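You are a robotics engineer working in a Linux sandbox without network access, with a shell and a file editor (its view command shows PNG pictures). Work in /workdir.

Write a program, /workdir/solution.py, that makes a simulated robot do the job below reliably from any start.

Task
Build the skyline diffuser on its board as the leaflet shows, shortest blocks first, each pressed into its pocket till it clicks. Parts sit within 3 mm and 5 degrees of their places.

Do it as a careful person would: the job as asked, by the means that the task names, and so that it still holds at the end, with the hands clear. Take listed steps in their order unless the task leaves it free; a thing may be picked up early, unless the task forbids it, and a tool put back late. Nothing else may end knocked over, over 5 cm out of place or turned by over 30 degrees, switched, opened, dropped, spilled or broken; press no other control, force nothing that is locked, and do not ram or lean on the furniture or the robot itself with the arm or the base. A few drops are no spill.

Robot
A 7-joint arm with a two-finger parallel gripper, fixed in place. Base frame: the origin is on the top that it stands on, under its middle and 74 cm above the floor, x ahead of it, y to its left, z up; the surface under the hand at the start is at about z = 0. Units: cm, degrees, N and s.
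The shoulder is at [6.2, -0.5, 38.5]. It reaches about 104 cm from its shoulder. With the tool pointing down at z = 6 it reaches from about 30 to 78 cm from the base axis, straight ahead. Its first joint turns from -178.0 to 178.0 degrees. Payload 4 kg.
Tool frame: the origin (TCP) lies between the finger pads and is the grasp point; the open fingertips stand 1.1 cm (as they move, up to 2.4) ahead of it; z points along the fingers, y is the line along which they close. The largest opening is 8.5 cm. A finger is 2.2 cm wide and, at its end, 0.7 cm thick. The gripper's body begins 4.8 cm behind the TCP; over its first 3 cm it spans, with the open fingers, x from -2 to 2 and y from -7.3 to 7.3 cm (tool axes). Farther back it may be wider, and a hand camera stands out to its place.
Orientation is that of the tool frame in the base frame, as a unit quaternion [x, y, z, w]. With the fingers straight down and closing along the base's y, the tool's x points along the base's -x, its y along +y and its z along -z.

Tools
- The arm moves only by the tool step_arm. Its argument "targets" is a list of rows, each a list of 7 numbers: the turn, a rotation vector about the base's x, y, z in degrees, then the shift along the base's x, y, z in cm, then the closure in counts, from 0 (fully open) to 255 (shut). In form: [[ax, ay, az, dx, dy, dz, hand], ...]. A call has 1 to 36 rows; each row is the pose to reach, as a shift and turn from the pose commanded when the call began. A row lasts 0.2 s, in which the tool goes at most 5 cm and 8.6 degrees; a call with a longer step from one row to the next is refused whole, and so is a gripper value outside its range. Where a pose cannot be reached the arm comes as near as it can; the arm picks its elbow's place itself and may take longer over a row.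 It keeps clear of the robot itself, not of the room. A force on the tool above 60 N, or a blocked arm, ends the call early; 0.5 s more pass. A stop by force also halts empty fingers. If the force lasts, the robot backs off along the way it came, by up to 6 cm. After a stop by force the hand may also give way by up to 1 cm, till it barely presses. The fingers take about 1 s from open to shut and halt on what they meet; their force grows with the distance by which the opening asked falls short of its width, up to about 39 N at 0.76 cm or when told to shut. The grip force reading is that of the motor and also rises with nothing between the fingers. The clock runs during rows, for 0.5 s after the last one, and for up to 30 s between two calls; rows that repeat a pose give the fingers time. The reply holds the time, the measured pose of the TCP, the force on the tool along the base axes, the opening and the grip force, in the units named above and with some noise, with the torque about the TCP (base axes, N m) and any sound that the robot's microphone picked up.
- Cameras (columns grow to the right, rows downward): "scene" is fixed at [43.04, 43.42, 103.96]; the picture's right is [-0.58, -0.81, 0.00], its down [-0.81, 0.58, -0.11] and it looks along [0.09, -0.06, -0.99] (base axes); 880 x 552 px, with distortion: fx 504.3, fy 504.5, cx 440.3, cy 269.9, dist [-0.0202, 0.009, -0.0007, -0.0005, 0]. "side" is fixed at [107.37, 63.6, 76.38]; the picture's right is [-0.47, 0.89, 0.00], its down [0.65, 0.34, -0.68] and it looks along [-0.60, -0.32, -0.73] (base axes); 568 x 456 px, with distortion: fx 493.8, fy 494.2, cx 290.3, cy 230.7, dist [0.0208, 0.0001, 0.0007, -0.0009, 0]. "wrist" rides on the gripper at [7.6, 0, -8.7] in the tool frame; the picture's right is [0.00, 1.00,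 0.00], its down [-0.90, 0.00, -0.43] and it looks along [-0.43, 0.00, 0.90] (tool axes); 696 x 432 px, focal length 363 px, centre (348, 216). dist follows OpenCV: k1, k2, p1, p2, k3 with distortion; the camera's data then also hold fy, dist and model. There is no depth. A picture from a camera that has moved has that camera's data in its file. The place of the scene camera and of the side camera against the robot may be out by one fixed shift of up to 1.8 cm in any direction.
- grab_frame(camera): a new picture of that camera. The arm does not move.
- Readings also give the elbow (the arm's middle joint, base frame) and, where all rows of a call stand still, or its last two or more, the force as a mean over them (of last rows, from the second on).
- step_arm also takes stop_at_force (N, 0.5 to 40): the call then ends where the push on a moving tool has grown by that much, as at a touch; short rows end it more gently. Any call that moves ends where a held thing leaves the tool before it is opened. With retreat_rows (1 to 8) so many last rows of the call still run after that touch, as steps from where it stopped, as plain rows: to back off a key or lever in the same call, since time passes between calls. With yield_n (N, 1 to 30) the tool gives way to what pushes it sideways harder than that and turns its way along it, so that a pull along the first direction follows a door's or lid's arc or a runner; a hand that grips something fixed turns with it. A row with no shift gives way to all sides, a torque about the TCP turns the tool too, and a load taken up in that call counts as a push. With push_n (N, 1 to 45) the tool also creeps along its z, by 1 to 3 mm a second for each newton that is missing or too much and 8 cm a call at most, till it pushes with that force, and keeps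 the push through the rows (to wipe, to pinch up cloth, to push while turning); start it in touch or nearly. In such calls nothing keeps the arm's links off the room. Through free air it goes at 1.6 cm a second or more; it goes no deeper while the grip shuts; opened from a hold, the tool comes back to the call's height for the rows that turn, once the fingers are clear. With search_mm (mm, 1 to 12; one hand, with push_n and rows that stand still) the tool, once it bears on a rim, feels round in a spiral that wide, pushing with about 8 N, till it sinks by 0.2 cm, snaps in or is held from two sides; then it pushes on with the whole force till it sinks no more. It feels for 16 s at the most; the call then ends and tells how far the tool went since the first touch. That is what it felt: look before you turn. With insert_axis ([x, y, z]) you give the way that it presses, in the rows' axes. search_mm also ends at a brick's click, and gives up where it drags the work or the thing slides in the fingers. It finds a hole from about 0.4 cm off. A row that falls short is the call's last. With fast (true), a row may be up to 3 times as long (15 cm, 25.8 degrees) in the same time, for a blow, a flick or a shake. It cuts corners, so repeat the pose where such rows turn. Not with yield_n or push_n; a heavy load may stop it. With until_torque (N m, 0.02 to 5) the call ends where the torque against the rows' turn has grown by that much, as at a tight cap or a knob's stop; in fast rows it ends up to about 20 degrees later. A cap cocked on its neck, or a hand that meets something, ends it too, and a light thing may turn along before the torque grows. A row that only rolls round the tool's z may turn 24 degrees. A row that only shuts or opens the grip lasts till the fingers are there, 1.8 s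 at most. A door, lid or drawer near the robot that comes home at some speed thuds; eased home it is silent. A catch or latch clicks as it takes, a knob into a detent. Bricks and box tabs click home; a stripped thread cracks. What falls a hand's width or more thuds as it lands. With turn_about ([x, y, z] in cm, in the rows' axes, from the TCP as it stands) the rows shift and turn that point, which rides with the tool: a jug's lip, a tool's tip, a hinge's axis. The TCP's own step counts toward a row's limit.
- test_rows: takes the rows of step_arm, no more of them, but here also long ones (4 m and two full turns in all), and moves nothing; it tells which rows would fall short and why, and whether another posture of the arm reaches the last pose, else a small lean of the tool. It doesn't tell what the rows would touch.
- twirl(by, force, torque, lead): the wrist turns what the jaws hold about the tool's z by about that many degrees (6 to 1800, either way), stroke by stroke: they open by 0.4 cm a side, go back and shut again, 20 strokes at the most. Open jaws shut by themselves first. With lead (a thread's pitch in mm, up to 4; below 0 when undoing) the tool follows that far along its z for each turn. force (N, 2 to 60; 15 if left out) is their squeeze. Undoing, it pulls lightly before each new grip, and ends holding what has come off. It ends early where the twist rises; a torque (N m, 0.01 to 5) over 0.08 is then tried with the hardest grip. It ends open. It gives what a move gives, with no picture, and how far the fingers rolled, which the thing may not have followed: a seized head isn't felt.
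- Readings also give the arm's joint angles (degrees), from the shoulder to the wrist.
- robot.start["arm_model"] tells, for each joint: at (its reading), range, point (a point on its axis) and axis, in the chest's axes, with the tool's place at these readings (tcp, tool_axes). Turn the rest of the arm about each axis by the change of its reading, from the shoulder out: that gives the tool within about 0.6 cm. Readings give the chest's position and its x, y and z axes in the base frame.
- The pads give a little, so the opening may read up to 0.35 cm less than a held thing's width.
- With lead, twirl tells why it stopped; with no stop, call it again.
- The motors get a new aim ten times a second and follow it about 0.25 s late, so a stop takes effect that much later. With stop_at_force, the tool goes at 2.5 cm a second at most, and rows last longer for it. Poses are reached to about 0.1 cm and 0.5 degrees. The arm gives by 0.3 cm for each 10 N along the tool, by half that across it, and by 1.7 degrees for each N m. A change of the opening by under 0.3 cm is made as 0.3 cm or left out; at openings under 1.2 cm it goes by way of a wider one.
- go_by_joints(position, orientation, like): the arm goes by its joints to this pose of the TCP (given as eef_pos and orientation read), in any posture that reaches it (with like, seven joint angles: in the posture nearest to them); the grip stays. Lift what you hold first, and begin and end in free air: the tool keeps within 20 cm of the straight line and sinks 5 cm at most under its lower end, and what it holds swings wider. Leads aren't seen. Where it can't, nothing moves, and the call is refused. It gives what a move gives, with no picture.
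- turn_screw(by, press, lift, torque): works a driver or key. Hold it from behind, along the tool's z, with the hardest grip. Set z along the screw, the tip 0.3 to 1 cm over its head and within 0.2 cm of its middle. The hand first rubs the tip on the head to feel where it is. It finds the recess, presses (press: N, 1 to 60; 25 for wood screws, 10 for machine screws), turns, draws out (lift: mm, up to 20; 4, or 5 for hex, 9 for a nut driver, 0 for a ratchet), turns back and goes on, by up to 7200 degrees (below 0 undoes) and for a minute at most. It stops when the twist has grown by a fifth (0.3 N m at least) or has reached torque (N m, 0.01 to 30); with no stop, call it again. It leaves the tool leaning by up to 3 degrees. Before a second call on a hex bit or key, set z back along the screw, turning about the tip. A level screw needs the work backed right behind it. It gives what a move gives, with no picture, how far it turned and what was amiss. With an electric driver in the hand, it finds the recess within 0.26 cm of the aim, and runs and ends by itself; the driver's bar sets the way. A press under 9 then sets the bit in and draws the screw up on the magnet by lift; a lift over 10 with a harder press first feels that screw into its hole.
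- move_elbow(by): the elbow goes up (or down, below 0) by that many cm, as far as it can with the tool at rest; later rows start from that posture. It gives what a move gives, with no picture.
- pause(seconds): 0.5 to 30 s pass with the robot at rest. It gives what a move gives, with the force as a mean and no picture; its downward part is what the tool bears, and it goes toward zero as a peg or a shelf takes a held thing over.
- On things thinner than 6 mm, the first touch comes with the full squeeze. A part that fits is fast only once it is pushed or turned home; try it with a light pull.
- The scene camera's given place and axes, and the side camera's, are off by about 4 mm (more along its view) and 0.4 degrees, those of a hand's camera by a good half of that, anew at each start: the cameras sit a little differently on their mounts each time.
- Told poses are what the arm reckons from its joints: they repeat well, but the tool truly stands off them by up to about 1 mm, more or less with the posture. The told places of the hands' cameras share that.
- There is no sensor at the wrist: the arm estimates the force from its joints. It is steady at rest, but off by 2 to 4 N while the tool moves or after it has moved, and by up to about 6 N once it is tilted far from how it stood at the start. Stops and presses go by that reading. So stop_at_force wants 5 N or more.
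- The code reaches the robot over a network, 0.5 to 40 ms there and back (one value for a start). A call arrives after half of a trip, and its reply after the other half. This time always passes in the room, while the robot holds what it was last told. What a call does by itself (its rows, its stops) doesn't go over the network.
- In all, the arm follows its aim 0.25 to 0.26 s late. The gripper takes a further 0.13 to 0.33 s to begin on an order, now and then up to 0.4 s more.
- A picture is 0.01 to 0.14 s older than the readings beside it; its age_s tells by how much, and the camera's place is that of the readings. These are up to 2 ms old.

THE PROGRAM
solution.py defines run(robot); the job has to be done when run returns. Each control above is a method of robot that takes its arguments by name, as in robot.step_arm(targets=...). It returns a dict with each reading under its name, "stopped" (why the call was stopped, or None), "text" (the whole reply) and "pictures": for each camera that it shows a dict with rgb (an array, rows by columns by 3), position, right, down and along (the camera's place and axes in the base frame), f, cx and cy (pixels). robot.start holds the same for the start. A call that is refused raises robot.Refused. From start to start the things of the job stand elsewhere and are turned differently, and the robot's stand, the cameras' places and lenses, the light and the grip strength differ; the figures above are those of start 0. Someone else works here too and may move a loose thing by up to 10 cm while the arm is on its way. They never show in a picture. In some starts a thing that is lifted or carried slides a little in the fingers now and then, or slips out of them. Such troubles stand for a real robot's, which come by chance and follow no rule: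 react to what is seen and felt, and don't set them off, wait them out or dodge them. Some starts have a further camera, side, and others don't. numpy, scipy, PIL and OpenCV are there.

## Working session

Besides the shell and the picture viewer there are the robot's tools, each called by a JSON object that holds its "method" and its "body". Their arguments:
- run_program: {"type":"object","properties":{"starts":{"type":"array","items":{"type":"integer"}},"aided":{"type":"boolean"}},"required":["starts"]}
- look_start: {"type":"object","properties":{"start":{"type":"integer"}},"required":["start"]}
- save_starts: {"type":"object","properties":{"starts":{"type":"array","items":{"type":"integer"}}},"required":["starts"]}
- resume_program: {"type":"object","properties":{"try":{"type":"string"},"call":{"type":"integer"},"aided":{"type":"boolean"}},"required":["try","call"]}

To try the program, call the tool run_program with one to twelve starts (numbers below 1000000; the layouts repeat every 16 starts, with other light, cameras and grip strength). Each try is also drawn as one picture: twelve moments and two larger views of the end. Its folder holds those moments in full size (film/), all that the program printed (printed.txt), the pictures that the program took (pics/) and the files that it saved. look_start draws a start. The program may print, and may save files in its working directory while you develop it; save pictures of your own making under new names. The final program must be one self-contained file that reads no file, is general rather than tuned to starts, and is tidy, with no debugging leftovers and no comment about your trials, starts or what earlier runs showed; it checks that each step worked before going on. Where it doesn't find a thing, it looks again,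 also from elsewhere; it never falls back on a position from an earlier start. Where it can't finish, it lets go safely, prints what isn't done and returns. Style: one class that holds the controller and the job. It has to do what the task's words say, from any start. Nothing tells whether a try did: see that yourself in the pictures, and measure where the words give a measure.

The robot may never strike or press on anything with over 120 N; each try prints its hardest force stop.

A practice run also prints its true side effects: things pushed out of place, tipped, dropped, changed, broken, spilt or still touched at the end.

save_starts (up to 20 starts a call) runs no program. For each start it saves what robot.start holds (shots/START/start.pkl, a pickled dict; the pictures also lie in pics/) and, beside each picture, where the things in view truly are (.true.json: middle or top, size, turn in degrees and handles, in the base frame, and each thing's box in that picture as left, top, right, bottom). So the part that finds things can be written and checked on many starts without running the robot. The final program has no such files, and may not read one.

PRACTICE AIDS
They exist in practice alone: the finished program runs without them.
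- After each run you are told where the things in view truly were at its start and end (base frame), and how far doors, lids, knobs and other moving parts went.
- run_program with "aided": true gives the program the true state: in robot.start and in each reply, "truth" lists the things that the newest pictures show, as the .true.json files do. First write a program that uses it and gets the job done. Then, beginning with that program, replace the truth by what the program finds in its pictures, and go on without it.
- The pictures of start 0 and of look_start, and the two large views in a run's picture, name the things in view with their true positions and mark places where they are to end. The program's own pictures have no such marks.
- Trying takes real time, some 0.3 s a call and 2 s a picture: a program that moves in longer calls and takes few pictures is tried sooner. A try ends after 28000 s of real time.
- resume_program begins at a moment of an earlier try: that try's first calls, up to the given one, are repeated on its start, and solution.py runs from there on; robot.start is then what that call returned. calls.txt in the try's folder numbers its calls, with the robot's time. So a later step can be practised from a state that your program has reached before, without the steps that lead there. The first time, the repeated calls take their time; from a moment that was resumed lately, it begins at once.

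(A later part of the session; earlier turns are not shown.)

```bash
cd /workdir; cat src/3_see.py src/4_survey.py
```

```text
    # ---------------------------------------------------------------- pictures

    @staticmethod
    def camera_pose(picture):
        pose = shift(*picture["position"])
        axes = np.array([picture["right"], picture["down"], picture["along"]]).T
        pose[:3, :3] = Rotation.from_matrix(axes).as_matrix()
        return pose

    def make_view(self, picture, on_hand):
        matrix = np.array([[picture["f"], 0, picture["cx"] - 0.5],
                           [0, picture.get("fy", picture["f"]), picture["cy"] - 0.5], [0, 0, 1]])
        image = np.array(picture["rgb"], np.float32)
        if "dist" in picture:
            image = cv2.undistort(image, matrix, np.array(picture["dist"], float))
        return Record(image=cv2.GaussianBlur(image, (0, 0), 0.6), focal=np.diag(matrix)[:2], centre=matrix[:2, 2],
                      told=self.camera_pose(picture), on_hand=on_hand, paints=None,
                      hand=[(self.tool @ pose, half) for pose, half in self.finger_boxes(self.reading["finger_gap"])])

    def look(self, camera="wrist"):
        return self.make_view(self.robot.grab_frame(camera=camera)["pictures"][camera], camera == "wrist")

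    def eye(self, view):
        return view.told @ self.mount if view.on_hand else view.told

    @staticmethod
    def project(view, seen):
        """Pixels of points given in the camera's frame."""
        return seen[..., :2] / np.maximum(seen[..., 2:], 0.3) * view.focal + view.centre

    def cover(self, view, boxes):
        """The pixels that these boxes take up."""
        mask = np.zeros(view.image.shape[:2], np.uint8)
        for solid in boxes:
            seen = carry(inv(self.eye(view)), corners(solid))
            if seen[:, 2].max() > 1:
                cv2.fillConvexPoly(mask, cv2.convexHull(np.round(self.project(view, seen)).astype(np.int32)), 1)
        return mask > 0

    def paints(self, view):
        """For each paint, from 0 to 1, how much each pixel looks like it. The board's wood is the yardstick."""
        if view.paints is None:
            raw = cv2.GaussianBlur(view.image, (0, 0), 0.8) + 2
            view.paints = {"label": ramp(np.log(raw[..., 2] / raw[..., 0]) + 0.35, 0.5),
                           "light": np.log(raw[..., 1])}
            if self.wood is not None and view.on_hand:
                r, g, b = np.log(raw / self.wood).transpose(2, 0, 1)
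                warm, cool, light = r - g, b - g, np.maximum(r, g)
                plain = ramp(0.33 - np.abs(warm), 0.12)
                found = {"yellow": ramp(-0.36 - cool, 0.2) * ramp(0.03 - warm - 0.2 * cool, 0.08),
                         "teal": ramp(-0.38 - warm, 0.2) * ramp(0.1 - warm * 0.5 - cool, 0.1),
                         "red": ramp(warm + 0.25 * cool - 0.36, 0.16),
                         "black": plain * ramp(b - r - 0.67 * light - 0.6, 0.25) * ramp(-0.2 - light, 0.3),
                         "paper": plain * ramp(cool - 0.1, 0.1) * ramp(light + 0.9, 0.3)}
                found["wood"] = np.clip(1 - sum(found.values()) - view.paints["label"], 0, 1)
                view.paints.update(found)
        return view.paints

    def votes(self, view, paint, known=()):
        """An image that is above 0 where the paint shows, below 0 where it doesn't, 0 where nothing can be told."""
        paints = self.paints(view)
        if paint == "light":
            vote = np.clip(8 * (paints[paint] - cv2.GaussianBlur(paints[paint], (0, 0), 5)), -1, 1)
        elif paint in HEIGHT:
            others = sum(paints[colour] for colour in HEIGHT if colour != paint)
            vote = 2 * paints[paint] - 1 + 0.9 * np.minimum(others, 1 - paints[paint])
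        else:
            vote = 2 * paints[paint] - 1
        vote[self.cover(view, grown(view.hand if view.on_hand else [], 0.1) + list(known))] = 0
        return vote.astype(np.float32)

    # ---------------------------------------------------------------- finding things by their paint

    def evidence(self, views, votes, patches, poses):
        """For each pose, the summed votes of the patches, and the most that they could have come to."""
        total, most = np.zeros((2, len(poses)))
        for paint in {part.paint for part in patches}:
            points, normals, weights = (np.concatenate([getattr(part, name) for part in patches if part.paint == paint])
                                        for name in ("points", "normals", "weights"))
            for view, vote in zip(views, votes):
                for first in range(0, len(poses), 2000):
                    some = slice(first, first + 2000)
                    relative = inv(self.eye(view)) @ poses[some]
                    seen = carry(relative, points)
                    eyes = inv(relative)[:, :3, 3]
                    facing = np.maximum(eyes @ normals.T - (points * normals).sum(1), 0) / norm(eyes, axis=1)[:, None]
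                    shown = sample(vote[paint], self.project(view, seen)) * facing
                    total[some] += shown @ weights
                    most[some] += np.abs(shown) @ np.abs(weights)
        return total, most

    def polish(self, views, votes, patches, pose, pivot, spread, rounds=7):
        """Improves a pose by ever smaller random trials about a pivot of its own."""
        for size in np.geomspace(1, 0.15, rounds):
            changes = self.random.normal(size=(40 * np.count_nonzero(spread), 6)) * spread * size
            changes[0] = 0
            middle = shift(*carry(pose, [pivot])[0])
            trials = middle @ twist(changes) @ inv(middle) @ pose
            total, most = self.evidence(views, votes, patches, trials)
            pose = trials[np.argmax(total)]
        return Record(pose=pose, total=total.max(), share=total.max() / max(most[np.argmax(total)], 1e-6))

    @staticmethod
    def block_patches(colour, pose=np.eye(4)):
        across, top = np.linspace(-1.55, 1.55, 5), HEIGHT[colour]
        levels = np.linspace(FOOT + 0.35, top - 0.35, int(top * 0.7) + 1)
        faces = [(np.eye(4), grid(across, across, [top]), 4 * HALF ** 2, (0, 0, 1)),
                 (np.eye(4), grid(across * 0.7, across * 0.7, [0]), -2 * FOOT_HALF ** 2, (0, 0, -1))]
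        faces += [(turn("z", 90 * side), grid([HALF], across, levels), 2 * HALF * (top - FOOT), (1, 0, 0))
                  for side in range(4)]
        return [patch(colour, carry(pose @ side, points), area, (pose @ side)[:3, :3] @ normal)
                for side, points, area, normal in faces]

    def spot_board(self, views):
        """The board's rough pose, from its label, a cool strip amid wood, and from its ribs and blocks."""
        middle, top = np.mean(LABEL_Y), [BOARD_TOP]
        along, across = np.linspace(-6.6, 6.6, 15), np.array([-1.0, 1.0])
        label = [patch("label", grid(along, middle + 0.5 * across, top), 2.0),
                 patch("label", grid(along, middle + 1.3 * across, top), -2.0),
                 patch("label", grid(7.7 * across, middle + 0.4 * across, top), -0.6)]
        patches = list(label)
        filled = {block.cell: block.colour for block in self.in_state("set", "seated")}
        ring = np.array([(1, 0, 0), (-1, 0, 0), (0, 1, 0), (0, -1, 0)])
        for cell, (x, y) in POCKETS.items():
            if cell in filled:
                top_face = self.block_patches(filled[cell], shift(x, y, POCKET_FLOOR))[0]
                patches.append(patch(filled[cell], top_face.points[::3], 0.2))
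            else:
                patches += [patch("light", (x, y, BOARD_TOP) + size * ring, weight)
                            for size, weight in ((2.0, 0.15), (1.35, -0.15))]
        votes = [{paint: self.votes(view, paint) for paint in {part.paint for part in patches}} for view in views]
        spots = grid(np.arange(-40, 100, 0.7), np.arange(-100, 100, 0.7), top)
        spots = spots[np.abs(norm(spots - self.shoulder, axis=1) - 62) < 28]
        around = 1.3 * np.r_[ring, grid(0.7 * across, 0.7 * across, [0])]
        thin = [patch("label", 0.3 * ring, 1.0), patch("label", around, -1.0)]
        order = np.argsort(-self.evidence(views, votes, thin, shift(*spots.T))[0])[:700]
        strips = (shift(*spots[order, :2].T, 0)[:, None] @ turn("z", np.arange(0, 180, 5))).reshape(-1, 4, 4)
        scores, trials = self.evidence(views, votes, label, strips @ shift(0, -middle, 0))[0], []
        for _ in range(3):
            strip = strips[np.argmax(scores)]
            scores[norm(strips[:, :3, 3] - strip[:3, 3], axis=1) < 6] = -np.inf
            trials += [self.polish(views, votes, patches, strip @ turn("z", flip) @ shift(0, -middle, 0),
                                   (0, middle, 0), np.array([0.6, 0.6, 0, 0, 0, 3])) for flip in (0, 180)]
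        return max(trials, key=lambda trial: trial.total)

    def spot_sheet(self, views):
        """The leaflet, if it shows: its margin is paper, while its map and the table beside it are not."""
        face = turn("x", SHEET_LEAN)
        along, up = np.linspace(-SHEET_HALF + 0.5, SHEET_HALF - 0.5, 30), np.linspace(1, 13, 8)
        beside = np.linspace(0, 6, 5)
        patches = [patch("paper", carry(face, grid(along, [0.3, 0.9], [0])), 3.0),
                   patch("paper", carry(face, grid(along[[0, -1]], up, [0])), 2.0),
                   patch("paper", carry(face, grid([-19.5, -9.5, 4.0, 6.2, 19.0], up, [0])), 2.0),
                   patch("paper", carry(face @ shift(*MAP_MIDDLE, 0), grid(beside - 3, beside - 3, [0])), -4.0),
                   patch("paper", grid(along, [-0.4, -1.5], [0]), -3.0),
                   patch("paper", carry(face, grid([-SHEET_HALF - 0.6, SHEET_HALF + 0.6], beside, [0])), -2.0)]
        votes = [{"paper": self.votes(view, "paper")} for view in views]
        around = grid(np.arange(0, 360, 4), np.arange(-24, 25, 3), np.arange(10, 40, 1.5))
        poses = self.board.pose @ turn("z", around[:, 0]) @ shift(around[:, 1], around[:, 2], 0)
        if self.sheet:
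            poses = self.sheet.pose @ twist(grid(*[np.arange(-12, 12.1, 1.5)] * 2, [0], [0], [0], np.arange(-28, 29, 4)))
        total, most = self.evidence(views, votes, patches, poses)
        found = self.polish(views, votes, patches, poses[np.argmax(total - 0.5 * most)], (0, 0, 0),
                            np.array([1.5, 1.5, 0, 0, 0, 3]), 9)
        return found if found.share > 0.85 and found.total > 5 else None

    def read_map(self, views):
        """The colour of each pocket on the leaflet's map from above; empty if it can't be read."""
        slots = [colour for colour in HEIGHT for _ in range(COUNT[colour])]
        marks = np.array([grid([x - 1, x + 1], [y - 1, y + 1], [0]) for x, y in POCKETS.values()]) * MAP_SCALE
        best, colours = 0, {}
        for x, y in MAP_MIDDLE + grid(np.linspace(-1.2, 1.2, 7), np.linspace(-0.8, 0.8, 5)):
            points = carry(self.sheet.pose @ turn("x", SHEET_LEAN) @ shift(x, y, 0), marks)
            shown, looks = np.zeros((len(POCKETS), len(slots))), np.zeros((len(POCKETS), 1))
            for view in views:
                pixels = self.project(view, carry(inv(self.eye(view)), points))
                free = self.in_sight(view, points.reshape(-1, 3), self.solids()).reshape(points.shape[:2])
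                shown += np.array([(sample(self.paints(view)[colour], pixels) * free).sum(1) for colour in slots]).T
                looks += free.sum(1, keepdims=True)
            shown /= np.maximum(looks, 1)
            cells, picks = linear_sum_assignment(-shown)
            if shown[cells, picks].sum() > best and np.sum(shown[cells, picks] < 0.5) <= 1:
                best, colours = shown[cells, picks].sum(), {cell: slots[pick] for cell, pick in zip(POCKETS, picks)}
        return colours

    def resting_poses(self, colour):
        """Ways for a block to rest with its body's middle over the origin, in groups: upright, upside down, lying."""
        top = HEIGHT[colour]
        lying = shift(-(top + FOOT) / 2, 0, HALF) @ turn("y", 90)
        square = turn("z", np.arange(0, 90, 15))
        return [square, square @ shift(0, 0, top) @ turn("y", 180), turn("z", np.arange(0, 360, 15)) @ lying]

    def unexplained(self, colour, views, *ignored):
        """The votes for a colour, but for those that the blocks of the model account for."""
        known = [self.block_boxes(colour, block.pose)[0] for block in self.blocks if block.colour == colour]
        return [{colour: self.votes(view, colour, grown(known, 0.1) + list(ignored))} for view in views]

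    def painted_spots(self, colour, views, votes, levels):
        """Free spots round the board that show a paint in most views, the likeliest first, and their odds."""
        spots = grid(np.arange(-50, 51), np.arange(-40, 41), levels)
        odds = 1 - 0.7 * ramp(np.max(np.abs(spots[:, :2]) - (36, 30), axis=1), 10)
        spots = carry(self.board.pose, spots)
        total, most = self.evidence(views, votes, [patch(colour, np.zeros((1, 3)), 1.0)], shift(*spots.T))
        good = np.nonzero(total > np.maximum(0.45 * most, 0.4))[0]
        good = good[distance_to(spots[good], self.room_boxes() + self.solids()).min(1) > 1]
        good = good[np.argsort(-(total * odds)[good])[:500]]
        return spots[good], odds[good]

    def find_blocks(self, colour, views):
        """Adds the blocks of a colour that rest on the table and that the model lacks."""
        top, patches, groups = HEIGHT[colour], self.block_patches(colour), self.resting_poses(colour)
        pivot, spread = (0, 0, (top + FOOT) / 2), np.array([0.5, 0.5, 0, 0, 0, 7])
        votes = self.unexplained(colour, views)
        wide = [{colour: cv2.dilate(vote[colour], np.ones((7, 7)))} for vote in votes]
        spots, odds = self.painted_spots(colour, views, wide, [HALF])
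        poses = (shift(*spots.T[:2], 0)[:, None] @ np.concatenate(groups)).reshape(-1, 4, 4)
        kinds = np.concatenate([np.full(len(group), kind) for kind, group in enumerate(groups)])
        kinds, odds = np.tile(kinds, len(spots)), np.repeat(odds, len(kinds))
        scores = self.evidence(views, votes, patches, poses)[0]
        middles = carry(poses, [pivot])[:, 0]
        for _ in range(self.missing(colour) + 10):
            if not self.missing(colour) or not len(poses) or np.max(scores * odds) < 3:
                return
            near = norm(middles[:, :2] - middles[np.argmax(scores * odds), :2], axis=1) < 2 + top / 3
            ranks = scores * odds * near
            picks = [np.argmax(ranks * (kinds == kind)) for kind in set(kinds[ranks > 3])]
            trials = [self.polish(views, votes, patches, poses[pick], pivot, spread) for pick in picks]
            block = self.confirm(colour, trials, views, ON_TABLE)
            if block:
                self.blocks.append(block)
                votes = self.unexplained(colour, views)
                stale = (scores > 3) & (norm(middles - block.pose[:3, 3], axis=1) < 25)
                scores[stale] = self.evidence(views, votes, patches, poses[stale])[0]
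            else:
                for pick in picks:
                    odds[(kinds == kinds[pick]) & (norm(middles - middles[pick], axis=1) < 3)] = 0
< truncated lines 237-308 >
...ces", "paint"))
        points, part = np.concatenate([edge.points for edge in edges]), np.repeat(1 / np.array(counts), counts)
        relative = inv(self.eye(view)) @ pose
        sight = inv(relative)[:3, 3] - points
        widths = view.focal[0] * np.einsum("nfi,ni->nf", faces, sight / np.sum(sight ** 2, axis=1, keepdims=True))
        crease = widths.min(1) > 1
        keep = np.where(crease, widths.min(1), widths.max(1)) > 2.5
        keep[keep] = self.in_sight(view, carry(pose, points[keep]), solids)
        within = self.project(view, carry(relative, points + 0.1 * (middle - points)))[None]
        for colour in set(HEIGHT) & set(self.paints(view)):
            keep &= (sample(self.paints(view)[colour], within)[0] < 0.6) | ~np.isin(paint, list(set(HEIGHT) - {colour}))
        if not keep.any():
            return None
        points, crease, paint = points[keep], crease[keep], paint[keep]
        seen = carry(relative, points)
        pixels = self.project(view, seen)
        tangent = self.project(view, carry(relative, points + 0.05 * along[keep])) - pixels
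        tangent /= np.maximum(norm(tangent, axis=1, keepdims=True), 1e-9)
        normal = tangent[:, ::-1] * (1, -1)
        inward = self.project(view, carry(relative, points + 0.05 * (middle[keep] - points))) - pixels
        normal[(normal * inward).sum(1) > 0] *= -1
        scale = view.focal[0] / seen[:, 2]
        stride = np.maximum(reach * scale, 3.5) / 10
        line = pixels[:, None] + (stride[:, None] * np.arange(-11, 12))[..., None] * normal[:, None]
        out, side = (np.maximum(stride, 1)[:, None] * normal)[:, None], 1.2 * tangent[:, None]
        inner, outer = (sum(sample(view.image, line + sign * out + k * side) for k in (-1, 0, 1)) / 3 for sign in (-1, 1))
        step = np.where((paint == "pocket")[:, None], np.maximum((outer - inner).sum(2), 0) / np.sqrt(3),
                        norm(outer - inner, axis=2))
        score = step / (norm(inner + outer, axis=2).mean(1, keepdims=True) / 2 + 25)
        for name in set(paint) & set(self.paints(view)):
            rows = paint == name
            inside, outside = (sample(self.paints(view)[name], line[rows] + sign * 2.5 * out[rows]) for sign in (-1, 1))
            beyond = 1.0 if name == "wood" else np.where(crease[rows, None], 0.1 + 0.9 * outside, 1 - 0.5 * outside)
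            score[rows] *= (0.1 + 0.9 * inside) * beyond
        score[:, 1:-1] *= (step[:, 1:-1] >= step[:, :-2]) & (step[:, 1:-1] >= step[:, 2:])
        best = 1 + np.argmax(score[:, 1:-1] * np.exp(-(np.arange(-10, 11) / 11) ** 2), axis=1)
        every = np.arange(len(points))
        before, peak, after = (step[every, best + k] for k in (-1, 0, 1))
        fraction = np.clip(0.5 * (after - before) / np.maximum(2 * peak - before - after, 1e-6), -0.5, 0.5)
        target = pixels + (stride * (best - 11 + fraction))[:, None] * normal
        return Record(view=view, points=points, target=target, normal=normal, scale=scale, score=score[every, best],
                      weight=ramp(score[every, best] - 0.06, 0.08), paint=paint, part=part[keep] * np.where(paint == "wood", 0.1, 1))

    def fit(self, edges, pose, frame, slack, views, solids, reaches, calibrate=False):
        """Moves a pose, about a frame and within its slack, till the edges lie on those in the pictures.

        solids(pose) gives what may hide them. With calibrate, the camera's mount is fitted too.
        """
        start, mount, change = pose, self.mount, np.zeros(12)
        prior = np.diag(1 / np.r_[slack, ON_MOUNT if calibrate else np.full(6, 1e-5)] ** 2)
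        result = Record(pose=pose, support=0.0, seen=0, contrast=0.0, spread=slack)
        for reach in reaches:
            matches = [match for view in views if (match := self.match_edges(view, edges, pose, solids(pose), reach))]
            if not matches:
                break
            weight, scale, score, part = (np.concatenate([getattr(match, name) for match in matches])
                                          for name in ("weight", "scale", "score", "part"))
            for softness in (0.6, 0.4, 0.3, 0.25):
                errors, slopes = map(np.concatenate, zip(*(self.edge_errors(match, pose, frame) for match in matches)))
                trust = weight / (1 + (errors / np.maximum(softness * reach * scale, 0.8)) ** 2) ** 2
                normal = slopes.T @ (slopes * trust[:, None]) + prior
                change += np.linalg.solve(normal, slopes.T @ (errors * trust) - prior @ change)
                pose = frame @ twist(change[:6]) @ inv(frame) @ start
                if calibrate:
                    self.mount = mount @ twist(change[6:])
            close = np.abs(errors) < np.maximum(0.12 * scale, 1.3)
            result = Record(pose=pose, support=np.average(close * weight, weights=part), seen=len(errors), matches=matches,
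                            contrast=np.sum(close * np.minimum(score, 0.2) - 0.06), errors=errors,
                            spread=np.sqrt(np.diag(inv(normal)))[:6])
        return result

    def edge_errors(self, match, pose, frame):
        """How far each edge point is from its match, in pixels, and how pose and mount change that."""
        eye = self.eye(match.view)
        seen = carry(inv(eye) @ pose, match.points)
        errors = ((match.target - self.project(match.view, seen)) * match.normal).sum(1)
        pull = np.c_[match.normal, -(match.normal * seen[:, :2]).sum(1) / seen[:, 2]] * match.view.focal[0] / seen[:, 2:]
        to_frame = inv(frame) @ eye
        framed = pull @ to_frame[:3, :3].T
        degree = np.radians(1)
        return errors, np.c_[framed, degree * np.cross(carry(to_frame, seen), framed), -pull, -degree * np.cross(seen, pull)]

    def fit_block(self, block, views, slack, reaches=(0.8, 0.4, 0.2), frame=None):
        body, foot = self.block_boxes(block.colour, np.eye(4))
        others = self.solids(block)
        return self.fit(edges_of(body, block.colour) + edges_of(foot, "wood"), block.pose,
                        shift(*(block.pose @ body[0])[:3, 3]) if frame is None else frame, slack, views,
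                        lambda pose: others + grown(self.block_boxes(block.colour, pose), -0.03), reaches)

    def fit_board(self, views, slack=ON_TABLE, reaches=(0.8, 0.4, 0.2), calibrate=False):
        """Fits the rim, the label, the empty pockets and the blocks that are seated."""
        top, frame = (BOARD_TOP, BOARD_TOP), np.eye(4)
        edges = edges_of(box(frame, (-BOARD_X, BOARD_X), (-BOARD_Y, BOARD_Y), top), "wood", 0.6)
        edges += edges_of(box(frame, LABEL_X, LABEL_Y, top), "label")
        filled = {block.cell: block.colour for block in self.in_state("set", "seated")}
        for cell, (x, y) in POCKETS.items():
            if cell in filled:
                edges += edges_of(self.block_boxes(filled[cell], shift(x, y, POCKET_FLOOR))[0], filled[cell], 0.5)
            else:
                span = (-POCKET_HALF, POCKET_HALF)
                edges += edges_of(box(shift(x, y, POCKET_LIP), span, span, (0, 0)), "pocket", 0.6)
        start = self.board.pose

        def solids(pose):
            self.set_board(pose)
            return self.solids()

        fit = self.fit(edges, start, start, slack, views, solids, reaches, calibrate)
        self.set_board(start)
        return fit

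    # ---------------------------------------------------------------- looking round

    def look_at(self, target, distance=46.0, lean=20.0, spin=0.0):
        """Takes a wrist picture of a point, from the free pose nearest to the lean and spin asked; [] if there is none."""
        options = grid(np.arange(-20, 56, 5), spin + np.array([0, -30, 30]), [0, 8])
        axes = (turn("z", self.bearing(np.asarray(target))) @ turn("y", -options[:, 0])
                @ turn("z", 180 + options[:, 1]) @ DOWN)
        aim = self.lens @ turn("x", 17 if self.held else 7) @ shift(0, 0, distance + options[:, 2])
        poses = shift(*(target - (axes @ aim)[:, :3, 3]).T) @ axes
        joints, fits = self.inverse(poses)
        fits &= self.agility(joints) > AGILITY
        fits &= clearance(poses, self.hand_boxes(FULL_GAP), self.obstacles(), 2.5) > 2
        fits &= poses[:, 2, 3] > (19 if self.sheet or distance < 35 else 31)
        costs = np.abs(options[:, 0] - lean) + np.abs(options[:, 1] - spin) + 2 * options[:, 2]
        for pick in [i for i in np.argsort(costs) if fits[i]][:3]:
            try:
                self.travel(poses[pick])
                view = self.look()
                view.hand += grown(self.load_boxes(self.tool), 1.0)
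                return [view]
            except (RuntimeError, self.robot.Refused) as reason:
                print(f"A view is out of reach: {reason}")
        return []

    def overview(self, places, **how):
        """Pictures of places on the table, given in the board's frame."""
        return [view for x, y in places for view in self.look_at(carry(self.board.pose, [(x, y, 0)])[0], **how)]

    def leave_start(self):
        """Lifts the hand and swings it toward the work before the wrist turns, since a wall may be near."""
        self.rise(max(40 - self.tool[2, 3], 2))
        swing = (self.bearing(self.board.pose[:3, 3]) - self.bearing(self.tool[:3, 3]) + 180) % 360 - 180
        swings = np.linspace(0, swing, 2 + int(abs(swing) / 60))[1:]
        self.follow(self.joints + np.outer(swings, np.eye(7)[0]))

    def find_board(self):
        """Finds the board, and on it calibrates the wrist camera's mount and colours. Returns the pictures."""
        scene = self.make_view(self.robot.start["pictures"]["scene"], False)
        self.board = Record(pose=self.spot_board([scene]).pose)
        self.leave_start()
        for spin in (0, 60, -60):
            views = self.overview([(21, -3), (-21, -3), (0, -3)], spin=spin)
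            spotted = self.spot_board(views)
            self.board.pose, self.mount = spotted.pose, np.eye(4)
            fit = self.fit_board(views, calibrate=True)
            if fit.support > 0.6:
                self.set_board(fit.pose)
                for side in (-120, 0, 120):
                    views += self.look_at(self.board.pose[:3, 3] + (0, 0, BOARD_TOP), 29, 0, side)
                fit = self.fit_board(views, reaches=(0.8, 0.5, 0.3, 0.2, 0.15), calibrate=True)
            if fit.support > 0.7 and len(views) >= 4:
                self.set_board(fit.pose)
                self.measure_wood(views)
                return views
            fixed = [self.look(name) for name in self.robot.start["pictures"] if name != "wrist"]
            self.board.pose = max((self.spot_board([view]) for view in fixed), key=lambda found: found.total).pose
        raise RuntimeError("the board was not found")

    def measure_wood(self, views):
        rim = carry(self.board.pose, grid([-8.7, 8.7], np.linspace(-9, 9, 12), [BOARD_TOP]))
        shades = [sample(view.image, self.project(view, carry(inv(self.eye(view)), rim))[None])[0][
                      self.in_sight(view, rim, [])] for view in views]
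        self.wood = np.median(np.concatenate(shades), axis=0) + 2
        for view in views:
            view.paints = None

    def read_leaflet(self, views):
        for spin in (0, 60, -60, None):
            self.sheet = None
            self.sheet = self.spot_sheet(views)
            target = carry(self.board.pose, [(0, 16, 0)])[0]
            if self.sheet:
                self.colours = self.read_map(views)
                target = carry(self.sheet.pose @ turn("x", SHEET_LEAN), [(*MAP_MIDDLE, 0)])[0]
            if self.colours:
                return
            if spin is not None:
                views += self.look_at(target, 40, spin=spin)
        raise RuntimeError("the leaflet could not be read")

    def inspect(self, colour, views, spot):
        """Looks at a spot from three sides, and adds the block of that colour if there is one."""
        close = [view for side in (-120, 0, 120) for view in self.look_at(spot, 33, 0, side)]
        views += close
        missing = self.missing(colour)
        self.find_blocks(colour, views)
        if close and self.missing(colour) == missing:
            spot = self.spot_stray(colour, views, [], spot)
            block = spot is not None and self.find_stray(colour, close + views[:3], spot)
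            self.blocks += [block] if block else []

    def take_stock(self, views):
        """Finds all loose blocks, looking closer and from further places for as long as some are missing."""
        self.blocks, inspected = self.in_state("held", "set", "seated"), []
        for places, spin in (([], 0), ([(17, -14), (-17, -14)], 50), ([(17, 8), (-17, 8)], -50),
                             ([(36, -3), (-36, -3)], 0), ([(0, -22)], 0)):
            views += self.overview(places, spin=spin)
            for colour in filter(self.missing, reversed(HEIGHT)):
                self.find_blocks(colour, views)
            for colour in filter(self.missing, HEIGHT):
                spot = self.spot_stray(colour, views, [spot for paint, spot in inspected if paint == colour])
                if spot is not None and len(inspected) < 4:
                    inspected.append((colour, spot))
                    self.inspect(colour, views, spot)
            if not any(map(self.missing, HEIGHT)):
                break
        for block in self.in_state("loose"):
            self.table_points.append(block.pose[:2, 3])
            for cell in self.free_cells(block.colour):
                off = inv(self.seat(cell)) @ block.pose
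                square = np.abs(off[:3, :3]).max(1).min() > 0.99 and off[2, 2] > 0
                if square and (np.abs(off[:3, 3]) < (0.4, 0.4, 1.0)).all() and self.jammed.count(cell) < 2:
                    block.state, block.cell, block.pose = "set", cell, self.seat(cell)

    def prepare(self):
        views = self.find_board()
        self.read_leaflet(views)
        self.take_stock(views)

    def survey(self):
        """Finds the board and the loose blocks anew, after something was not as the model had it."""
        views, self.doubtful = self.doubtful, []
        if not self.held:
            self.set_gap(FULL_GAP)
        for spin in (0, 70, -70):
            places = [(0, -8)] if spin else [(21, -3), (-21, -3), (0, -3)]
            views += self.overview(places, spin=spin + self.random.uniform(-15, 15))
            before = self.board.pose
            fits = [self.fit_board(views)]
            self.set_board(self.spot_board(views).pose)
            fits.append(self.fit_board(views))
            best = max(fits, key=lambda fit: fit.support * fit.seen)
            self.set_board(best.pose if best.support > 0.5 else before)
            if best.support > 0.5:
                break
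        else:
            raise RuntimeError("the board was not found again")
        self.sheet = self.spot_sheet(views) or self.sheet
        self.take_stock(views)
```

```bash
cd /workdir; sed -n 235,310p src/3_see.py
```

```text
                for pick in picks:
                    odds[(kinds == kinds[pick]) & (norm(middles - middles[pick], axis=1) < 3)] = 0

    def spot_stray(self, colour, views, ruled_out, around=None):
        """The middle of the likeliest heap of a paint that no block accounts for, or None."""
        votes = [{colour: cv2.GaussianBlur(cv2.dilate(vote[colour], np.ones((13, 13))), (0, 0), 8)}
                 for vote in self.unexplained(colour, views, self.sheet_box())]
        spots = self.painted_spots(colour, views, votes, np.arange(2, 18))[0]
        for spot in ruled_out:
            spots = spots[norm(spots - spot, axis=1) > 6]
        if around is not None:
            spots = spots[norm(spots - around, axis=1) < 9]
        if len(spots):
            heap = spots[norm(spots - spots[0], axis=1) < 1 + HEIGHT[colour] * 0.7]
            return heap[:int(2 * HEIGHT[colour])].mean(0)

    def find_stray(self, colour, views, spot):
        """The block whose middle is near a spot, in whatever way it has come to rest there; or None."""
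        pivot, patches = (0, 0, (HEIGHT[colour] + FOOT) / 2), self.block_patches(colour)
        votes = self.unexplained(colour, views)
        heights = np.linspace(-0.99, 0.99, 120)
        turns = (turn("z", 137.5 * np.arange(120)) @ turn("y", np.degrees(np.arccos(heights))))[:, None]
        turns = (turns @ turn("z", np.arange(0, 90, 18))).reshape(-1, 4, 4) @ shift(0, 0, -pivot[2])
        middles = np.tile(spot, (len(turns), 1))
        for stride in (1.2, 0.7, 0.4):
            tried = middles[:, None] + stride * np.r_[np.zeros((1, 3)), np.eye(3), -np.eye(3), grid(*[(-0.7, 0.7)] * 3)]
            poses = shift(*np.moveaxis(tried, 2, 0)) @ turns[:, None]
            scores = self.evidence(views, votes, patches, poses.reshape(-1, 4, 4))[0].reshape(len(turns), -1)
            middles = tried[np.arange(len(turns)), np.argmax(scores, axis=1)]
        poses = (shift(*middles.T) @ turns)[np.argsort(-scores.max(1))[:12]]
        spread = np.array([0.3, 0.3, 0.3, 6, 6, 6])
        return self.confirm(colour, [self.polish(views, votes, patches, pose, pivot, spread, 4) for pose in poses],
                            views, ANY_WAY)

    def confirm(self, colour, trials, views, slack):
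        """Of trial poses, the block whose edges show best and that has room, if any. Either end may be the foot."""
        best, found = 0, None
        body, obstacles = grown(self.block_boxes(colour, np.eye(4))[:1], -0.5), self.obstacles()
        for trial in trials:
            if trial.share < 0.45 or trial.total < 0.5 * max(other.total for other in trials):
                continue
            flipped = trial.pose @ shift(0, 0, HEIGHT[colour] + FOOT) @ turn("x", 180)
            for pose in (trial.pose,) if slack is ON_TABLE and abs(flipped[2, 2]) > 0.5 else (trial.pose, flipped):
                block = Record(colour=colour, pose=pose, state="loose", cell=None, slack=slack, moves=0)
                fit = self.fit_block(block, views, slack)
                block.pose = fit.pose
                score = fit.contrast * (1.1 if fit.pose[2, 2] > 0.9 else 1)
                if fit.support > 0.6 and fit.seen > 25 and score > best and clearance(fit.pose[None], body, obstacles) > 0:
                    best, found = score, block
        return found

    def missing(self, colour):
        return COUNT[colour] - sum(block.colour == colour for block in self.blocks)

    # ---------------------------------------------------------------- fitting things by their edges

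    def solids(self, *without):
        """The boxes that can hide an edge."""
        return ([self.board_box(POCKET_LIP - 0.1)] + self.boxes_of(["loose"], without, 0.15)
                + self.boxes_of(["held", "set", "seated"], without, -0.03))

    def in_sight(self, view, points, solids):
        eye = self.eye(view)
        seen = carry(inv(eye), points)
        pixels = self.project(view, seen)
        free = (seen[:, 2] > 2) & (pixels > 4).all(1) & (pixels < np.array(view.image.shape[1::-1]) - 5).all(1)
        free[free] = ~hidden(eye[:3, 3], points[free], solids + view.hand)
        return free

    def match_edges(self, view, edges, pose, solids, reach):
        """Looks across each visible edge point, as far as reach, for the edge in the picture."""
        counts = [len(edge.points) for edge in edges]
        along, middle, faces, paint = (np.repeat([getattr(edge, name) for edge in edges], counts, axis=0)
                                       for name in ("along", "middle", "faces", "paint"))
        points, part = np.concatenate([edge.points for edge in edges]), np.repeat(1 / np.array(counts), counts)
        relative = inv(self.eye(view)) @ pose
```

```bash
cd /workdir; cat src/5_plan.py src/6_job.py
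```

```text
    # ---------------------------------------------------------------- planning

    def grips(self, colour):
        """Tool poses in a block's frame, which lean about the line on which the fingers close, and their costs."""
        top = HEIGHT[colour]
        deepest = top - FOOT - 0.3
        depths = np.unique(np.minimum([1.7, 2.1, 3.1, (3.1 + deepest) / 2, deepest], deepest))
        lean, depth = grid(np.arange(-180, 180, 7.5), depths).T
        overhang = 1.1 * np.abs(np.sin(np.radians(lean))) + np.maximum(np.cos(np.radians(lean)), 0)
        level = top - depth + overhang * (np.abs(lean) < 110)
        poses = shift(0, 0, level) @ turn("y", lean) @ DOWN @ shift(0, 0, 1 - self.fingertip(GRIP_GAP))
        free = clearance(poses, self.hand_boxes(NARROW_GAP), self.block_boxes(colour, np.eye(4))) > 0.3
        return poses[free], np.interp(depth, [1.7, 2.1, 3.1, 10], [1.0, 0.2, 0, 1.0])[free]

    def rate(self, tools, *without, gap=NARROW_GAP):
        """What it costs to have the hand at each of these poses; inf where it can't go down to them."""
        flat, costs = tools.reshape(-1, 4, 4), np.full(tools.shape[:-2], np.inf)
        some = np.nonzero((flat[:, 2, 0] > -0.55) & (np.abs(flat[:, 2, 1]) < 0.6) & (flat[:, 2, 2] < 0.05))[0]
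        joints, fits = self.inverse(flat[some])
        column = [joints]
        for lift in (4, 8, 13):
            joints, fits_above = self.inverse(shift(0, 0, lift) @ flat[some], column[-1])
            fits &= fits_above & (np.abs(joints - column[-1]).max(1) < 30)
            column.append(joints)
        fits[fits] = clearance(flat[some[fits]], self.hand_boxes(gap), self.obstacles(*without), 0.2) > 0.1
        poses, column = flat[some[fits]], np.array(column)[:, fits]
        room = clearance(poses, self.hand_boxes(WIDE_GAP), self.room_boxes() + self.loose_boxes(*without))
        margin = np.minimum(column - JOINT_LOW, JOINT_HIGH - column).min((0, 2))
        agility = np.min([self.agility(joints) for joints in column], axis=0)
        tilt = np.degrees(np.arccos(np.clip(-poses[:, 2, 2], -1, 1)))
        costs.flat[some[fits]] = ((tilt / 40) ** 2 + 2 * np.maximum(-poses[:, 2, 0], 0) + 4 * np.abs(poses[:, 2, 1])
                                  + 1.2 * (1 - room) + np.maximum(1 - margin / 12, 0)
                                  + np.sum((column[-1][:, [4, 6]] / (100, 280)) ** 2, axis=1)
                                  + np.interp(agility / AGILITY, [0.6, 1, 1.5], [10, 1, 0]))
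        for failed in self.failed_poses:
            costs += 2.0 * (np.abs(tools - failed) / (0.3, 0.3, 0.3, 2.0) < 1).all((-1, -2))
        return costs

    def table_poses(self, block):
        """Upright and lying poses for a block, at the roomiest spots amid those where things stood on the table."""
        hull = cv2.convexHull(np.array(self.table_points, np.float32))
        spots = carry(self.board.pose, grid(np.arange(-36, 37, 2), np.arange(-30, 31, 2), [HALF]))
        spots = spots[[cv2.pointPolygonTest(hull, tuple(spot[:2]), True) > 0.5 for spot in spots]]
        room = distance_to(spots, self.room_boxes() + self.loose_boxes(block) + [self.board_box()]).min(1)
        scores = np.minimum(room, 9) - 0.1 * np.abs(norm(spots[:, :2] - self.shoulder[:2], axis=1) - 52)
        chosen = []
        for _ in range(8):
            chosen.append(spots[np.argmax(scores)])
            scores[norm(spots - chosen[-1], axis=1) < 6] = -np.inf
        ways = np.concatenate(self.resting_poses(block.colour))[::2]
        poses = (shift(*np.array(chosen).T[:2], 0)[:, None] @ ways).reshape(-1, 4, 4)
        others = self.room_boxes() + self.loose_boxes(block) + [self.board_box()]
        return poses[clearance(poses, self.block_boxes(block.colour, np.eye(4)), others, 2.5) > 2]

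    def free_cells(self, colour):
        filled = [block.cell for block in self.in_state("set", "seated")]
        return [cell for cell in self.colours if self.colours[cell] == colour and cell not in filled]

    def rate_seats(self, block, grips):
        """Costs of setting a block in, by free pocket, quarter turn and grip. A leaning hand is a last resort."""
        seats = np.array([self.seat(cell) for cell in self.free_cells(block.colour)])
        tools = seats[:, None, None] @ QUARTERS[:, None] @ grips
        off_board = norm((tools @ self.lens - self.board.pose)[..., :2, 3], axis=-1)
        leaning = np.interp(-tools[..., 2, 2], [0.45, 0.46, 0.9, 0.93], [np.inf, 4 * REGRIP, 4 * REGRIP, 0])
        return self.rate(tools, block) + 0.04 * off_board + leaning

    def rate_put_downs(self, block, grips):
        """Poses on the table, and by pose, quarter turn and grip the costs of going on from there with new grips."""
        poses = self.table_poses(block)
        later, costs = self.grips(block.colour)
        visits = self.rate(poses[:, None, None] @ QUARTERS[:, None] @ later, block).min(1)
        to_go = self.rate_seats(block, later).min((0, 1))
        for _ in range(3):
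            onward = REGRIP + np.minimum(np.min(visits + costs + to_go, axis=1), DEAD_END)
            to_go = np.minimum(to_go, np.min(visits + onward[:, None], axis=0, initial=np.inf))
        if block.colour != self.colour_in_turn():
            onward += 8 * ramp(16 - self.distance_to_work(poses[:, :3, 3]), 12)
        return poses, self.rate(poses[:, None, None] @ QUARTERS[:, None] @ grips, block) + onward[:, None, None]

    def distance_to_work(self, points):
        work = [block for block in self.in_state("loose") if block.colour == self.colour_in_turn()]
        return np.min([norm(points - block.pose[:3, 3], axis=1) for block in work], axis=0, initial=100)

    def rate_picks(self, block, regrip, *without):
        """A block's grips, and what it costs to take it by each and get it into its pocket."""
        grips, costs = self.grips(block.colour)
        picks = self.rate(block.pose @ QUARTERS[:, None] @ grips, block, *without) + costs
        some = np.isfinite(picks).any(0)
        grips, picks = grips[some], picks[:, some]
        onward = np.full(len(grips), np.inf)
        if block.colour == self.colour_in_turn():
            onward = self.rate_seats(block, grips).min((0, 1))
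        if regrip and len(grips):
            onward = np.minimum(onward, self.rate_put_downs(block, grips)[1].min((0, 1), initial=np.inf))
        return (QUARTERS[:, None] @ grips).reshape(-1, 4, 4), (picks + onward).ravel()

    def choose_pick(self, blocks):
        """The cheapest of these blocks to take and its grip, or None."""
        best, choice = np.inf, None
        for regrip in (False, True):
            for block in blocks:
                grips, costs = self.rate_picks(block, regrip)
                if len(costs) and costs.min() + 0.5 * block.moves < best:
                    best, choice = costs.min() + 0.5 * block.moves, (block, grips[np.argmin(costs)])
            if best < REGRIP + 2:
                break
        return choice

    def blocks_in_way(self, block):
        """The fewest loose blocks that would have to go for the hand to grip this one, or else to drag it."""
        others = [other for other in self.in_state("loose") if other is not block]
        grips, costs = self.rate_picks(block, True, *others)
        tools, costs = block.pose @ grips[np.isfinite(costs)], costs[np.isfinite(costs)]
        if not len(tools) or not others:
            body = self.block_boxes(block.colour, np.eye(4))
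            return [other for other in others if not other.moves
                    and clearance(block.pose[None], body, self.block_boxes(other.colour, other.pose), 4) < 4]
        hits = np.array([clearance(tools, self.hand_boxes(WIDE_GAP), self.block_boxes(other.colour, other.pose)) < 0.5
                         for other in others])
        best = np.argmin(costs + np.array([4 + 4 * other.moves for other in others]) @ hits)
        return [other for other, hit in zip(others, hits[:, best]) if hit]

    def touching(self, point, tools):
        """The tool's poses, shifted till the shut fingertips rest on a point."""
        tips = tools @ shift(np.clip(-10 * tools[..., 2, 0], -1.1, 1.1), 0, self.fingertip(0))
        return shift(*(point - tips[..., :3, 3]).T) @ tools

    def top_of(self, block):
        """The point on a block's surface that lies above the middle of its body."""
        pose, half = self.block_boxes(block.colour, block.pose)[0]
        return pose[:3, 3] + (0, 0, np.min(half / np.maximum(np.abs(pose[2, :3]), 1e-6)))

    def rate_touches(self, block):
        """Poses in which the shut fingertips rest on a block, and their costs; an upright hand is cheapest by far."""
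        spin, lean = grid(np.arange(0, 360, 15), [0, 5, 10, 20, 35, 50]).T
        touches = self.touching(self.top_of(block), turn("z", spin) @ turn("y", lean) @ DOWN)
        return touches, self.rate(touches, block, gap=0) + 0.5 * lean

    def choose_drag(self, block):
        """Where to press on a block that can't be gripped as it lies, and the shift that takes it to where it can."""
        touches, costs = self.rate_touches(block)
        angle, length = grid(np.radians(np.arange(0, 360, 30)), [3, 6, 10]).T
        ways = np.c_[length * np.cos(angle), length * np.sin(angle), 0 * angle]
        moves = shift(*ways.T)
        paths = shift(*np.linspace(0, ways, 6).T) @ block.pose
        others = self.room_boxes() + self.kit_boxes(block)[1:]
        room = clearance(paths.reshape(-1, 4, 4), self.block_boxes(block.colour, np.eye(4)), others, 5).reshape(-1, 6)
        grips = (QUARTERS[:, None] @ self.grips(block.colour)[0]).reshape(-1, 4, 4)
        picks = np.minimum(self.rate(moves[:, None] @ block.pose @ grips, block).min(1), DEAD_END)
        squeeze = np.maximum(np.minimum(room[:, 0], 0.3) - room.min(1), 0)
        outward = norm((moves @ block.pose - self.board.pose)[:, :2, 3], axis=1)
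        picks += 100 * squeeze - room[:, -1] + 0.3 * length + 0.2 * outward + self.random.normal(size=len(ways))
        costs = costs + self.rate(moves[:, None] @ touches, block, gap=0) + picks[:, None]
        if not np.isfinite(costs.min()):
            raise RuntimeError(f"the hand can't get at the {block.colour} block")
        way, touch = np.unravel_index(np.argmin(costs), costs.shape)
        return touches[touch], ways[way]

    def opening_for(self, tool, block):
        """How wide the fingers can open there."""
        room = [clearance(tool[None], self.finger_boxes(gap), self.obstacles(block))[0] for gap in (NARROW_GAP, WIDE_GAP)]
        return WIDE_GAP if room[1] > min(room[0] - 0.05, 0.3) else NARROW_GAP

    # ---------------------------------------------------------------- taking a block

    def shows(self, block, view):
        """False if a block's paint is missing from where it ought to show in the picture."""
        faces = [face for face in self.block_patches(block.colour, block.pose)
                 if face.weights[0] > 0 and (self.eye(view)[:3, 3] - face.points[0]) @ face.normals[0] > 3]
        points = np.concatenate([face.points for face in faces] + [np.zeros((0, 3))])
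        points = points[self.in_sight(view, points, self.solids(block))]
        if len(points) < 20:
            return True
        pixels = self.project(view, carry(inv(self.eye(view)), points))
        return sample(self.paints(view)[block.colour], pixels[None]).mean() > 0.55

    def check_loose(self, block, views):
        """Refits the block to be taken, and makes sure that neither it nor a neighbour has been moved."""
        fit = self.fit_block(block, views, block.slack)
        near = [other for other in self.in_state("loose") if norm(other.pose[:2, 3] - block.pose[:2, 3]) < 20]
        if fit.support < 0.6 or fit.seen < 20 or not all(self.shows(other, views[-1]) for other in near):
            self.doubtful = views[-1:]
            raise RuntimeError(f"the {block.colour} block or a neighbour is not where it was")
        block.pose = fit.pose

    def clear_of(self, block, tool):
        """The tool's pose drawn up along its pads till the fingertips are above the block."""
        up = np.array([0, 0, 1]) - tool[2, 1] * tool[:3, 1]
        top = max(corners(part)[:, 2].max() for part in self.block_boxes(block.colour, block.pose))
        tips = min(corners((tool @ pose, half))[:, 2].min() for pose, half in self.finger_boxes(WIDE_GAP))
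        return shift(*up / up[2] * (top + 1.5 - tips)) @ tool

    def take(self, block, grip):
        self.attempted = block.pose @ grip
        gap = self.opening_for(block.pose @ grip, block)
        self.set_gap(gap)
        self.travel(block.pose @ grip)
        views = [self.look()]
        self.check_loose(block, views)
        self.reach(self.clear_of(block, block.pose @ grip))
        self.check_loose(block, views + [self.look()])
        self.settle(self.clear_of(block, block.pose @ grip))
        self.reach(block.pose @ grip)
        self.settle(block.pose @ grip)
        self.set_gap(0)
        if abs(self.reading["finger_gap"] - GRIP_GAP) > 0.35:
            self.set_gap(max(gap, self.reading["finger_gap"] + 0.6))
            raise RuntimeError(f"the fingers did not get hold of the {block.colour} block")
        self.held, self.grip, block.state = block, grip, "held"
        self.rise(3)

    def drag(self, block):
        """Draws a block along under the shut fingertips."""
        self.attempted, way = self.choose_drag(block)
        self.set_gap(0)
        self.travel(self.attempted)
        self.reach(shift(0, 0, 1.5) @ self.attempted)
        self.move(shift(0, 0, -0.6) @ self.attempted, guard=7)
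        self.move(shift(0, 0, -8 * GIVE_UP) @ self.tool)
        self.move(shift(*way[:2], -8 * GIVE_UP) @ self.tool, guard=20)
        self.rise(6)

    # ---------------------------------------------------------------- placing a block

    def check_held(self, view):
        """Measures how the block sits in the fingers, as it may have slid or turned about the pads."""
        block, pads = self.held, self.tool @ shift(0, 0, 1)
        expected = block.pose

        def refit(pose, slack, reaches=(0.8, 0.4, 0.2)):
            block.pose = pose
            return self.fit_block(block, [view], slack, reaches, pads)

        steady = refit(expected, ACROSS_PADS)
        fits = [refit(steady.pose, IN_HAND, (0.3, 0.2, 0.15)), refit(expected, IN_HAND)]
        if max(fit.support for fit in fits) < 0.8:
            changes = grid(np.arange(-2, 2.1, 0.5), [0], np.arange(-2, 4.1, 0.5), [0], np.arange(-45, 46, 5), [0])
            poses = pads @ twist(changes) @ inv(pads) @ expected
            scores = self.evidence([view], [{block.colour: self.votes(view, block.colour)}],
                                   self.block_patches(block.colour), poses)[0]
            fits += [refit(pose, IN_HAND) for pose in poses[np.argsort(-scores)[:60:4]]]
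        fit = max(fits, key=lambda trial: trial.contrast)
        turned = norm(difference(steady.pose, fit.pose)[1])
        if steady.contrast > 0.95 * fit.contrast or (turned < 2 and steady.support > fit.support - 0.1):
            fit = steady
        if fit.support > 0.5:
            self.grip = inv(fit.pose) @ self.tool
        block.pose = self.tool @ inv(self.grip)

    def check_board(self, view):
        fit = self.fit_board([view])
        if fit.support < 0.55:
            raise RuntimeError("the board is not where it was")
        self.set_board(fit.pose)

    def choose_place(self, may_seat=True):
        """Where the held block goes next: its pose and its pocket, or None for a place on the table."""
        block, best = self.held, (np.inf, None, None)
        if may_seat and block.colour == self.colour_in_turn():
            costs = self.rate_seats(block, self.grip[None])[..., 0]
            cell, quarter = np.unravel_index(np.argmin(costs), costs.shape)
            best = costs.min(), QUARTERS[quarter], self.free_cells(block.colour)[cell]
        if best[0] > REGRIP + 2:
            poses, costs = self.rate_put_downs(block, self.grip[None])
            if np.min(costs, initial=np.inf) < best[0]:
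                spot, quarter, _ = np.unravel_index(np.argmin(costs), costs.shape)
                best = costs.min(), poses[spot] @ QUARTERS[quarter], None
        if not np.isfinite(best[0]):
            raise RuntimeError(f"there is no place to put the {block.colour} block down")
        return best[1:]

    def place(self):
        pose, cell = self.choose_place()
        goal = (self.seat(cell) @ pose if cell else pose) @ self.grip
        self.attempted = goal
        self.travel(goal)
        view = self.look()
        self.check_held(view)
        if cell:
            self.check_board(view)
        if not np.isfinite(self.rate(((self.seat(cell) @ pose if cell else pose) @ self.grip)[None], self.held)[0]):
            self.failed_poses.append(goal)
            if sum(np.allclose(goal, failed, atol=1) for failed in self.failed_poses) < 3:
                return
        if cell:
            self.insert(cell, pose)
        else:
            self.put_down(pose, view)

    def let_go(self, state):
        block, self.held = self.held, None
        block.state = state
        self.set_gap(self.opening_for(self.tool, block))
        self.move(self.clear_of(block, self.tool))

    def put_down(self, pose, view):
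        if not all(self.shows(other, view) for other in self.in_state("loose")):
            self.survey()
        self.reach(shift(0, 0, 1.5) @ pose @ self.grip)
        self.move(shift(0, 0, -0.4) @ pose @ self.grip, guard=6)
        block = self.held
        if block.pose[2, 3] > pose[2, 3] + 0.7:
            raise RuntimeError(f"the {block.colour} block met something above the table")
        self.let_go("loose")
        block.pose, block.slack, block.moves = pose, ON_TABLE, block.moves + 1

    def insert(self, cell, quarter):
        """Lines the held block up over its pocket, lowers it between its neighbours and presses till it clicks."""
        block = self.held
        tops = [HEIGHT[other.colour] for other in self.in_state("set", "seated")
                if np.abs(np.subtract(other.cell, cell)).max() == 1]
        above = shift(0, 0, max(tops, default=FOOT) + 0.8)
        self.reach(above @ self.seat(cell) @ quarter @ self.grip)
        view = self.look()
        self.check_held(view)
        self.check_board(view)
        self.settle(above @ self.seat(cell) @ quarter @ self.grip)
        self.clicked = False
        if self.sink() > 0.4:
            self.press(16)
            if self.sink() > POCKET_LIP - POCKET_FLOOR - 0.1:
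                self.step(np.zeros((5, 6)), push_n=14, search_mm=3, insert_axis=[0, 0, -1])
                if self.sink() > POCKET_LIP - POCKET_FLOOR - 0.1:
                    raise RuntimeError(f"the {block.colour} block did not go into its pocket")
        self.let_go("set")
        block.cell, block.pose = cell, self.seat(cell)
        upright = turn("z", np.degrees(np.arctan2(-self.tool[0, 1], self.tool[1, 1]))) @ DOWN
        touch = self.touching(self.top_of(block), upright)
        if self.tool[2, 2] < -0.9 and self.rate(touch[None], block, gap=0)[0] < 5:
            self.press_home(block, touch)

    def sink(self):
        """Lowers the held block till it bears on something. Returns its height over the pockets' floors."""
        self.move(shift(0, 0, POCKET_FLOOR - 0.2 - self.held.pose[2, 3]) @ self.tool, guard=7)
        return self.held.pose[2, 3] - POCKET_FLOOR

    def press_home(self, block, touch):
        """Presses the block under the hand into its pocket with the shut fingertips, till it clicks."""
        self.set_gap(0)
        for force in (30, 30, 36, 42):
            self.reach(shift(0, 0, 1.6) @ touch)
            self.move(shift(0, 0, -0.4) @ touch, guard=7)
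            standing_out = self.tool[2, 3] - touch[2, 3]
            if -0.3 < standing_out < FOOT - 0.1:
                self.press(force if standing_out < 0.4 else 0.6 * force)
                standing_out = self.tool[2, 3] - touch[2, 3]
            if self.clicked or not -0.3 < standing_out < FOOT - 0.1:
                break
        self.rise(2)
        if not -0.3 < standing_out < (0.5 if self.clicked else 0.2):
            block.state = "loose"
            self.jammed.append(block.cell)
            raise RuntimeError(f"the {block.colour} block does not sit in its pocket")
        block.state = "seated"

    def go_and_press(self, block):
        """Goes to a block that stands in its pocket but has not clicked, and presses it."""
        touches, costs = self.rate_touches(block)
        if not np.isfinite(costs.min()):
            raise RuntimeError(f"the hand can't get at the {block.colour} block in its pocket")
        self.attempted = touches[np.argmin(costs)]
        self.set_gap(FULL_GAP)
        self.travel(self.attempted)
        view = self.look()
        self.check_board(view)
        if not self.shows(block, view):
            block.state = "loose"
            raise RuntimeError(f"the {block.colour} block does not stand in its pocket")
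        self.clicked = False
        self.press_home(block, self.touching(self.top_of(block), self.attempted))

    # ---------------------------------------------------------------- the job

    def colour_in_turn(self):
        """The shortest kind that still has a free pocket."""
        return next((colour for colour in HEIGHT if self.free_cells(colour)), None)

    def advance(self):
        """Takes the next step of the job."""
        if self.held:
            return self.place()
        if self.popped:
            self.popped = False
            for block in self.in_state("seated"):
                block.state = "set" if self.rate_touches(block)[1].min() < 5 else "seated"
        if self.in_state("set"):
            return self.go_and_press(min(self.in_state("set"), key=lambda block: HEIGHT[block.colour]))
        blocks = [block for block in self.in_state("loose") if block.colour == self.colour_in_turn()]
        if not blocks:
            raise RuntimeError(f"no {self.colour_in_turn()} block is to be seen")
        choice = self.choose_pick(blocks)
        choice = choice or self.choose_pick([other for block in blocks for other in self.blocks_in_way(block)])
        if choice:
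            return self.take(*choice)
        self.drag(blocks[self.random.integers(len(blocks))])
        self.survey()

    def recover(self):
        """Backs off from a step that went wrong and looks at everything again."""
        if self.attempted is not None:
            self.failed_poses.append(self.attempted)
        self.attempted = None
        self.rise(6)
        self.survey()

    def work(self):
        """Takes step after step till all blocks are home, or till so many steps in a row have brought none home."""
        unsure, steps = False, 0
        while len(self.in_state("seated")) < len(POCKETS) and steps < PATIENCE:
            seated = len(self.in_state("seated"))
            try:
                if unsure:
                    self.recover()
                unsure = False
                self.advance()
            except (RuntimeError, self.robot.Refused) as reason:
                print(f"Looking again: {reason}.")
                unsure, steps = True, steps + 2
            steps = 0 if len(self.in_state("seated")) > seated else steps + 1

    def withdraw(self):
        """Lays down what the hand still holds and lifts the hand clear."""
        if self.held:
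            pose = self.choose_place(may_seat=False)[0]
            self.travel(pose @ self.grip)
            self.put_down(pose, self.look())
        self.rise(15)

    def build(self):
        for stage in (self.prepare, self.work, self.withdraw):
            try:
                stage()
            except (RuntimeError, self.robot.Refused) as reason:
                print(f"Stopped: {reason}.")
                break
        home = [block.cell for block in self.in_state("seated")]
        left = [f"row {row + 1}, column {col + 1}" for row, col in POCKETS if (row, col) not in home]
        print(f"Not done: no block has clicked home in {'; '.join(left)}." if left else "The diffuser is built.")


def run(robot):
    DiffuserBuilder(robot).build()
```

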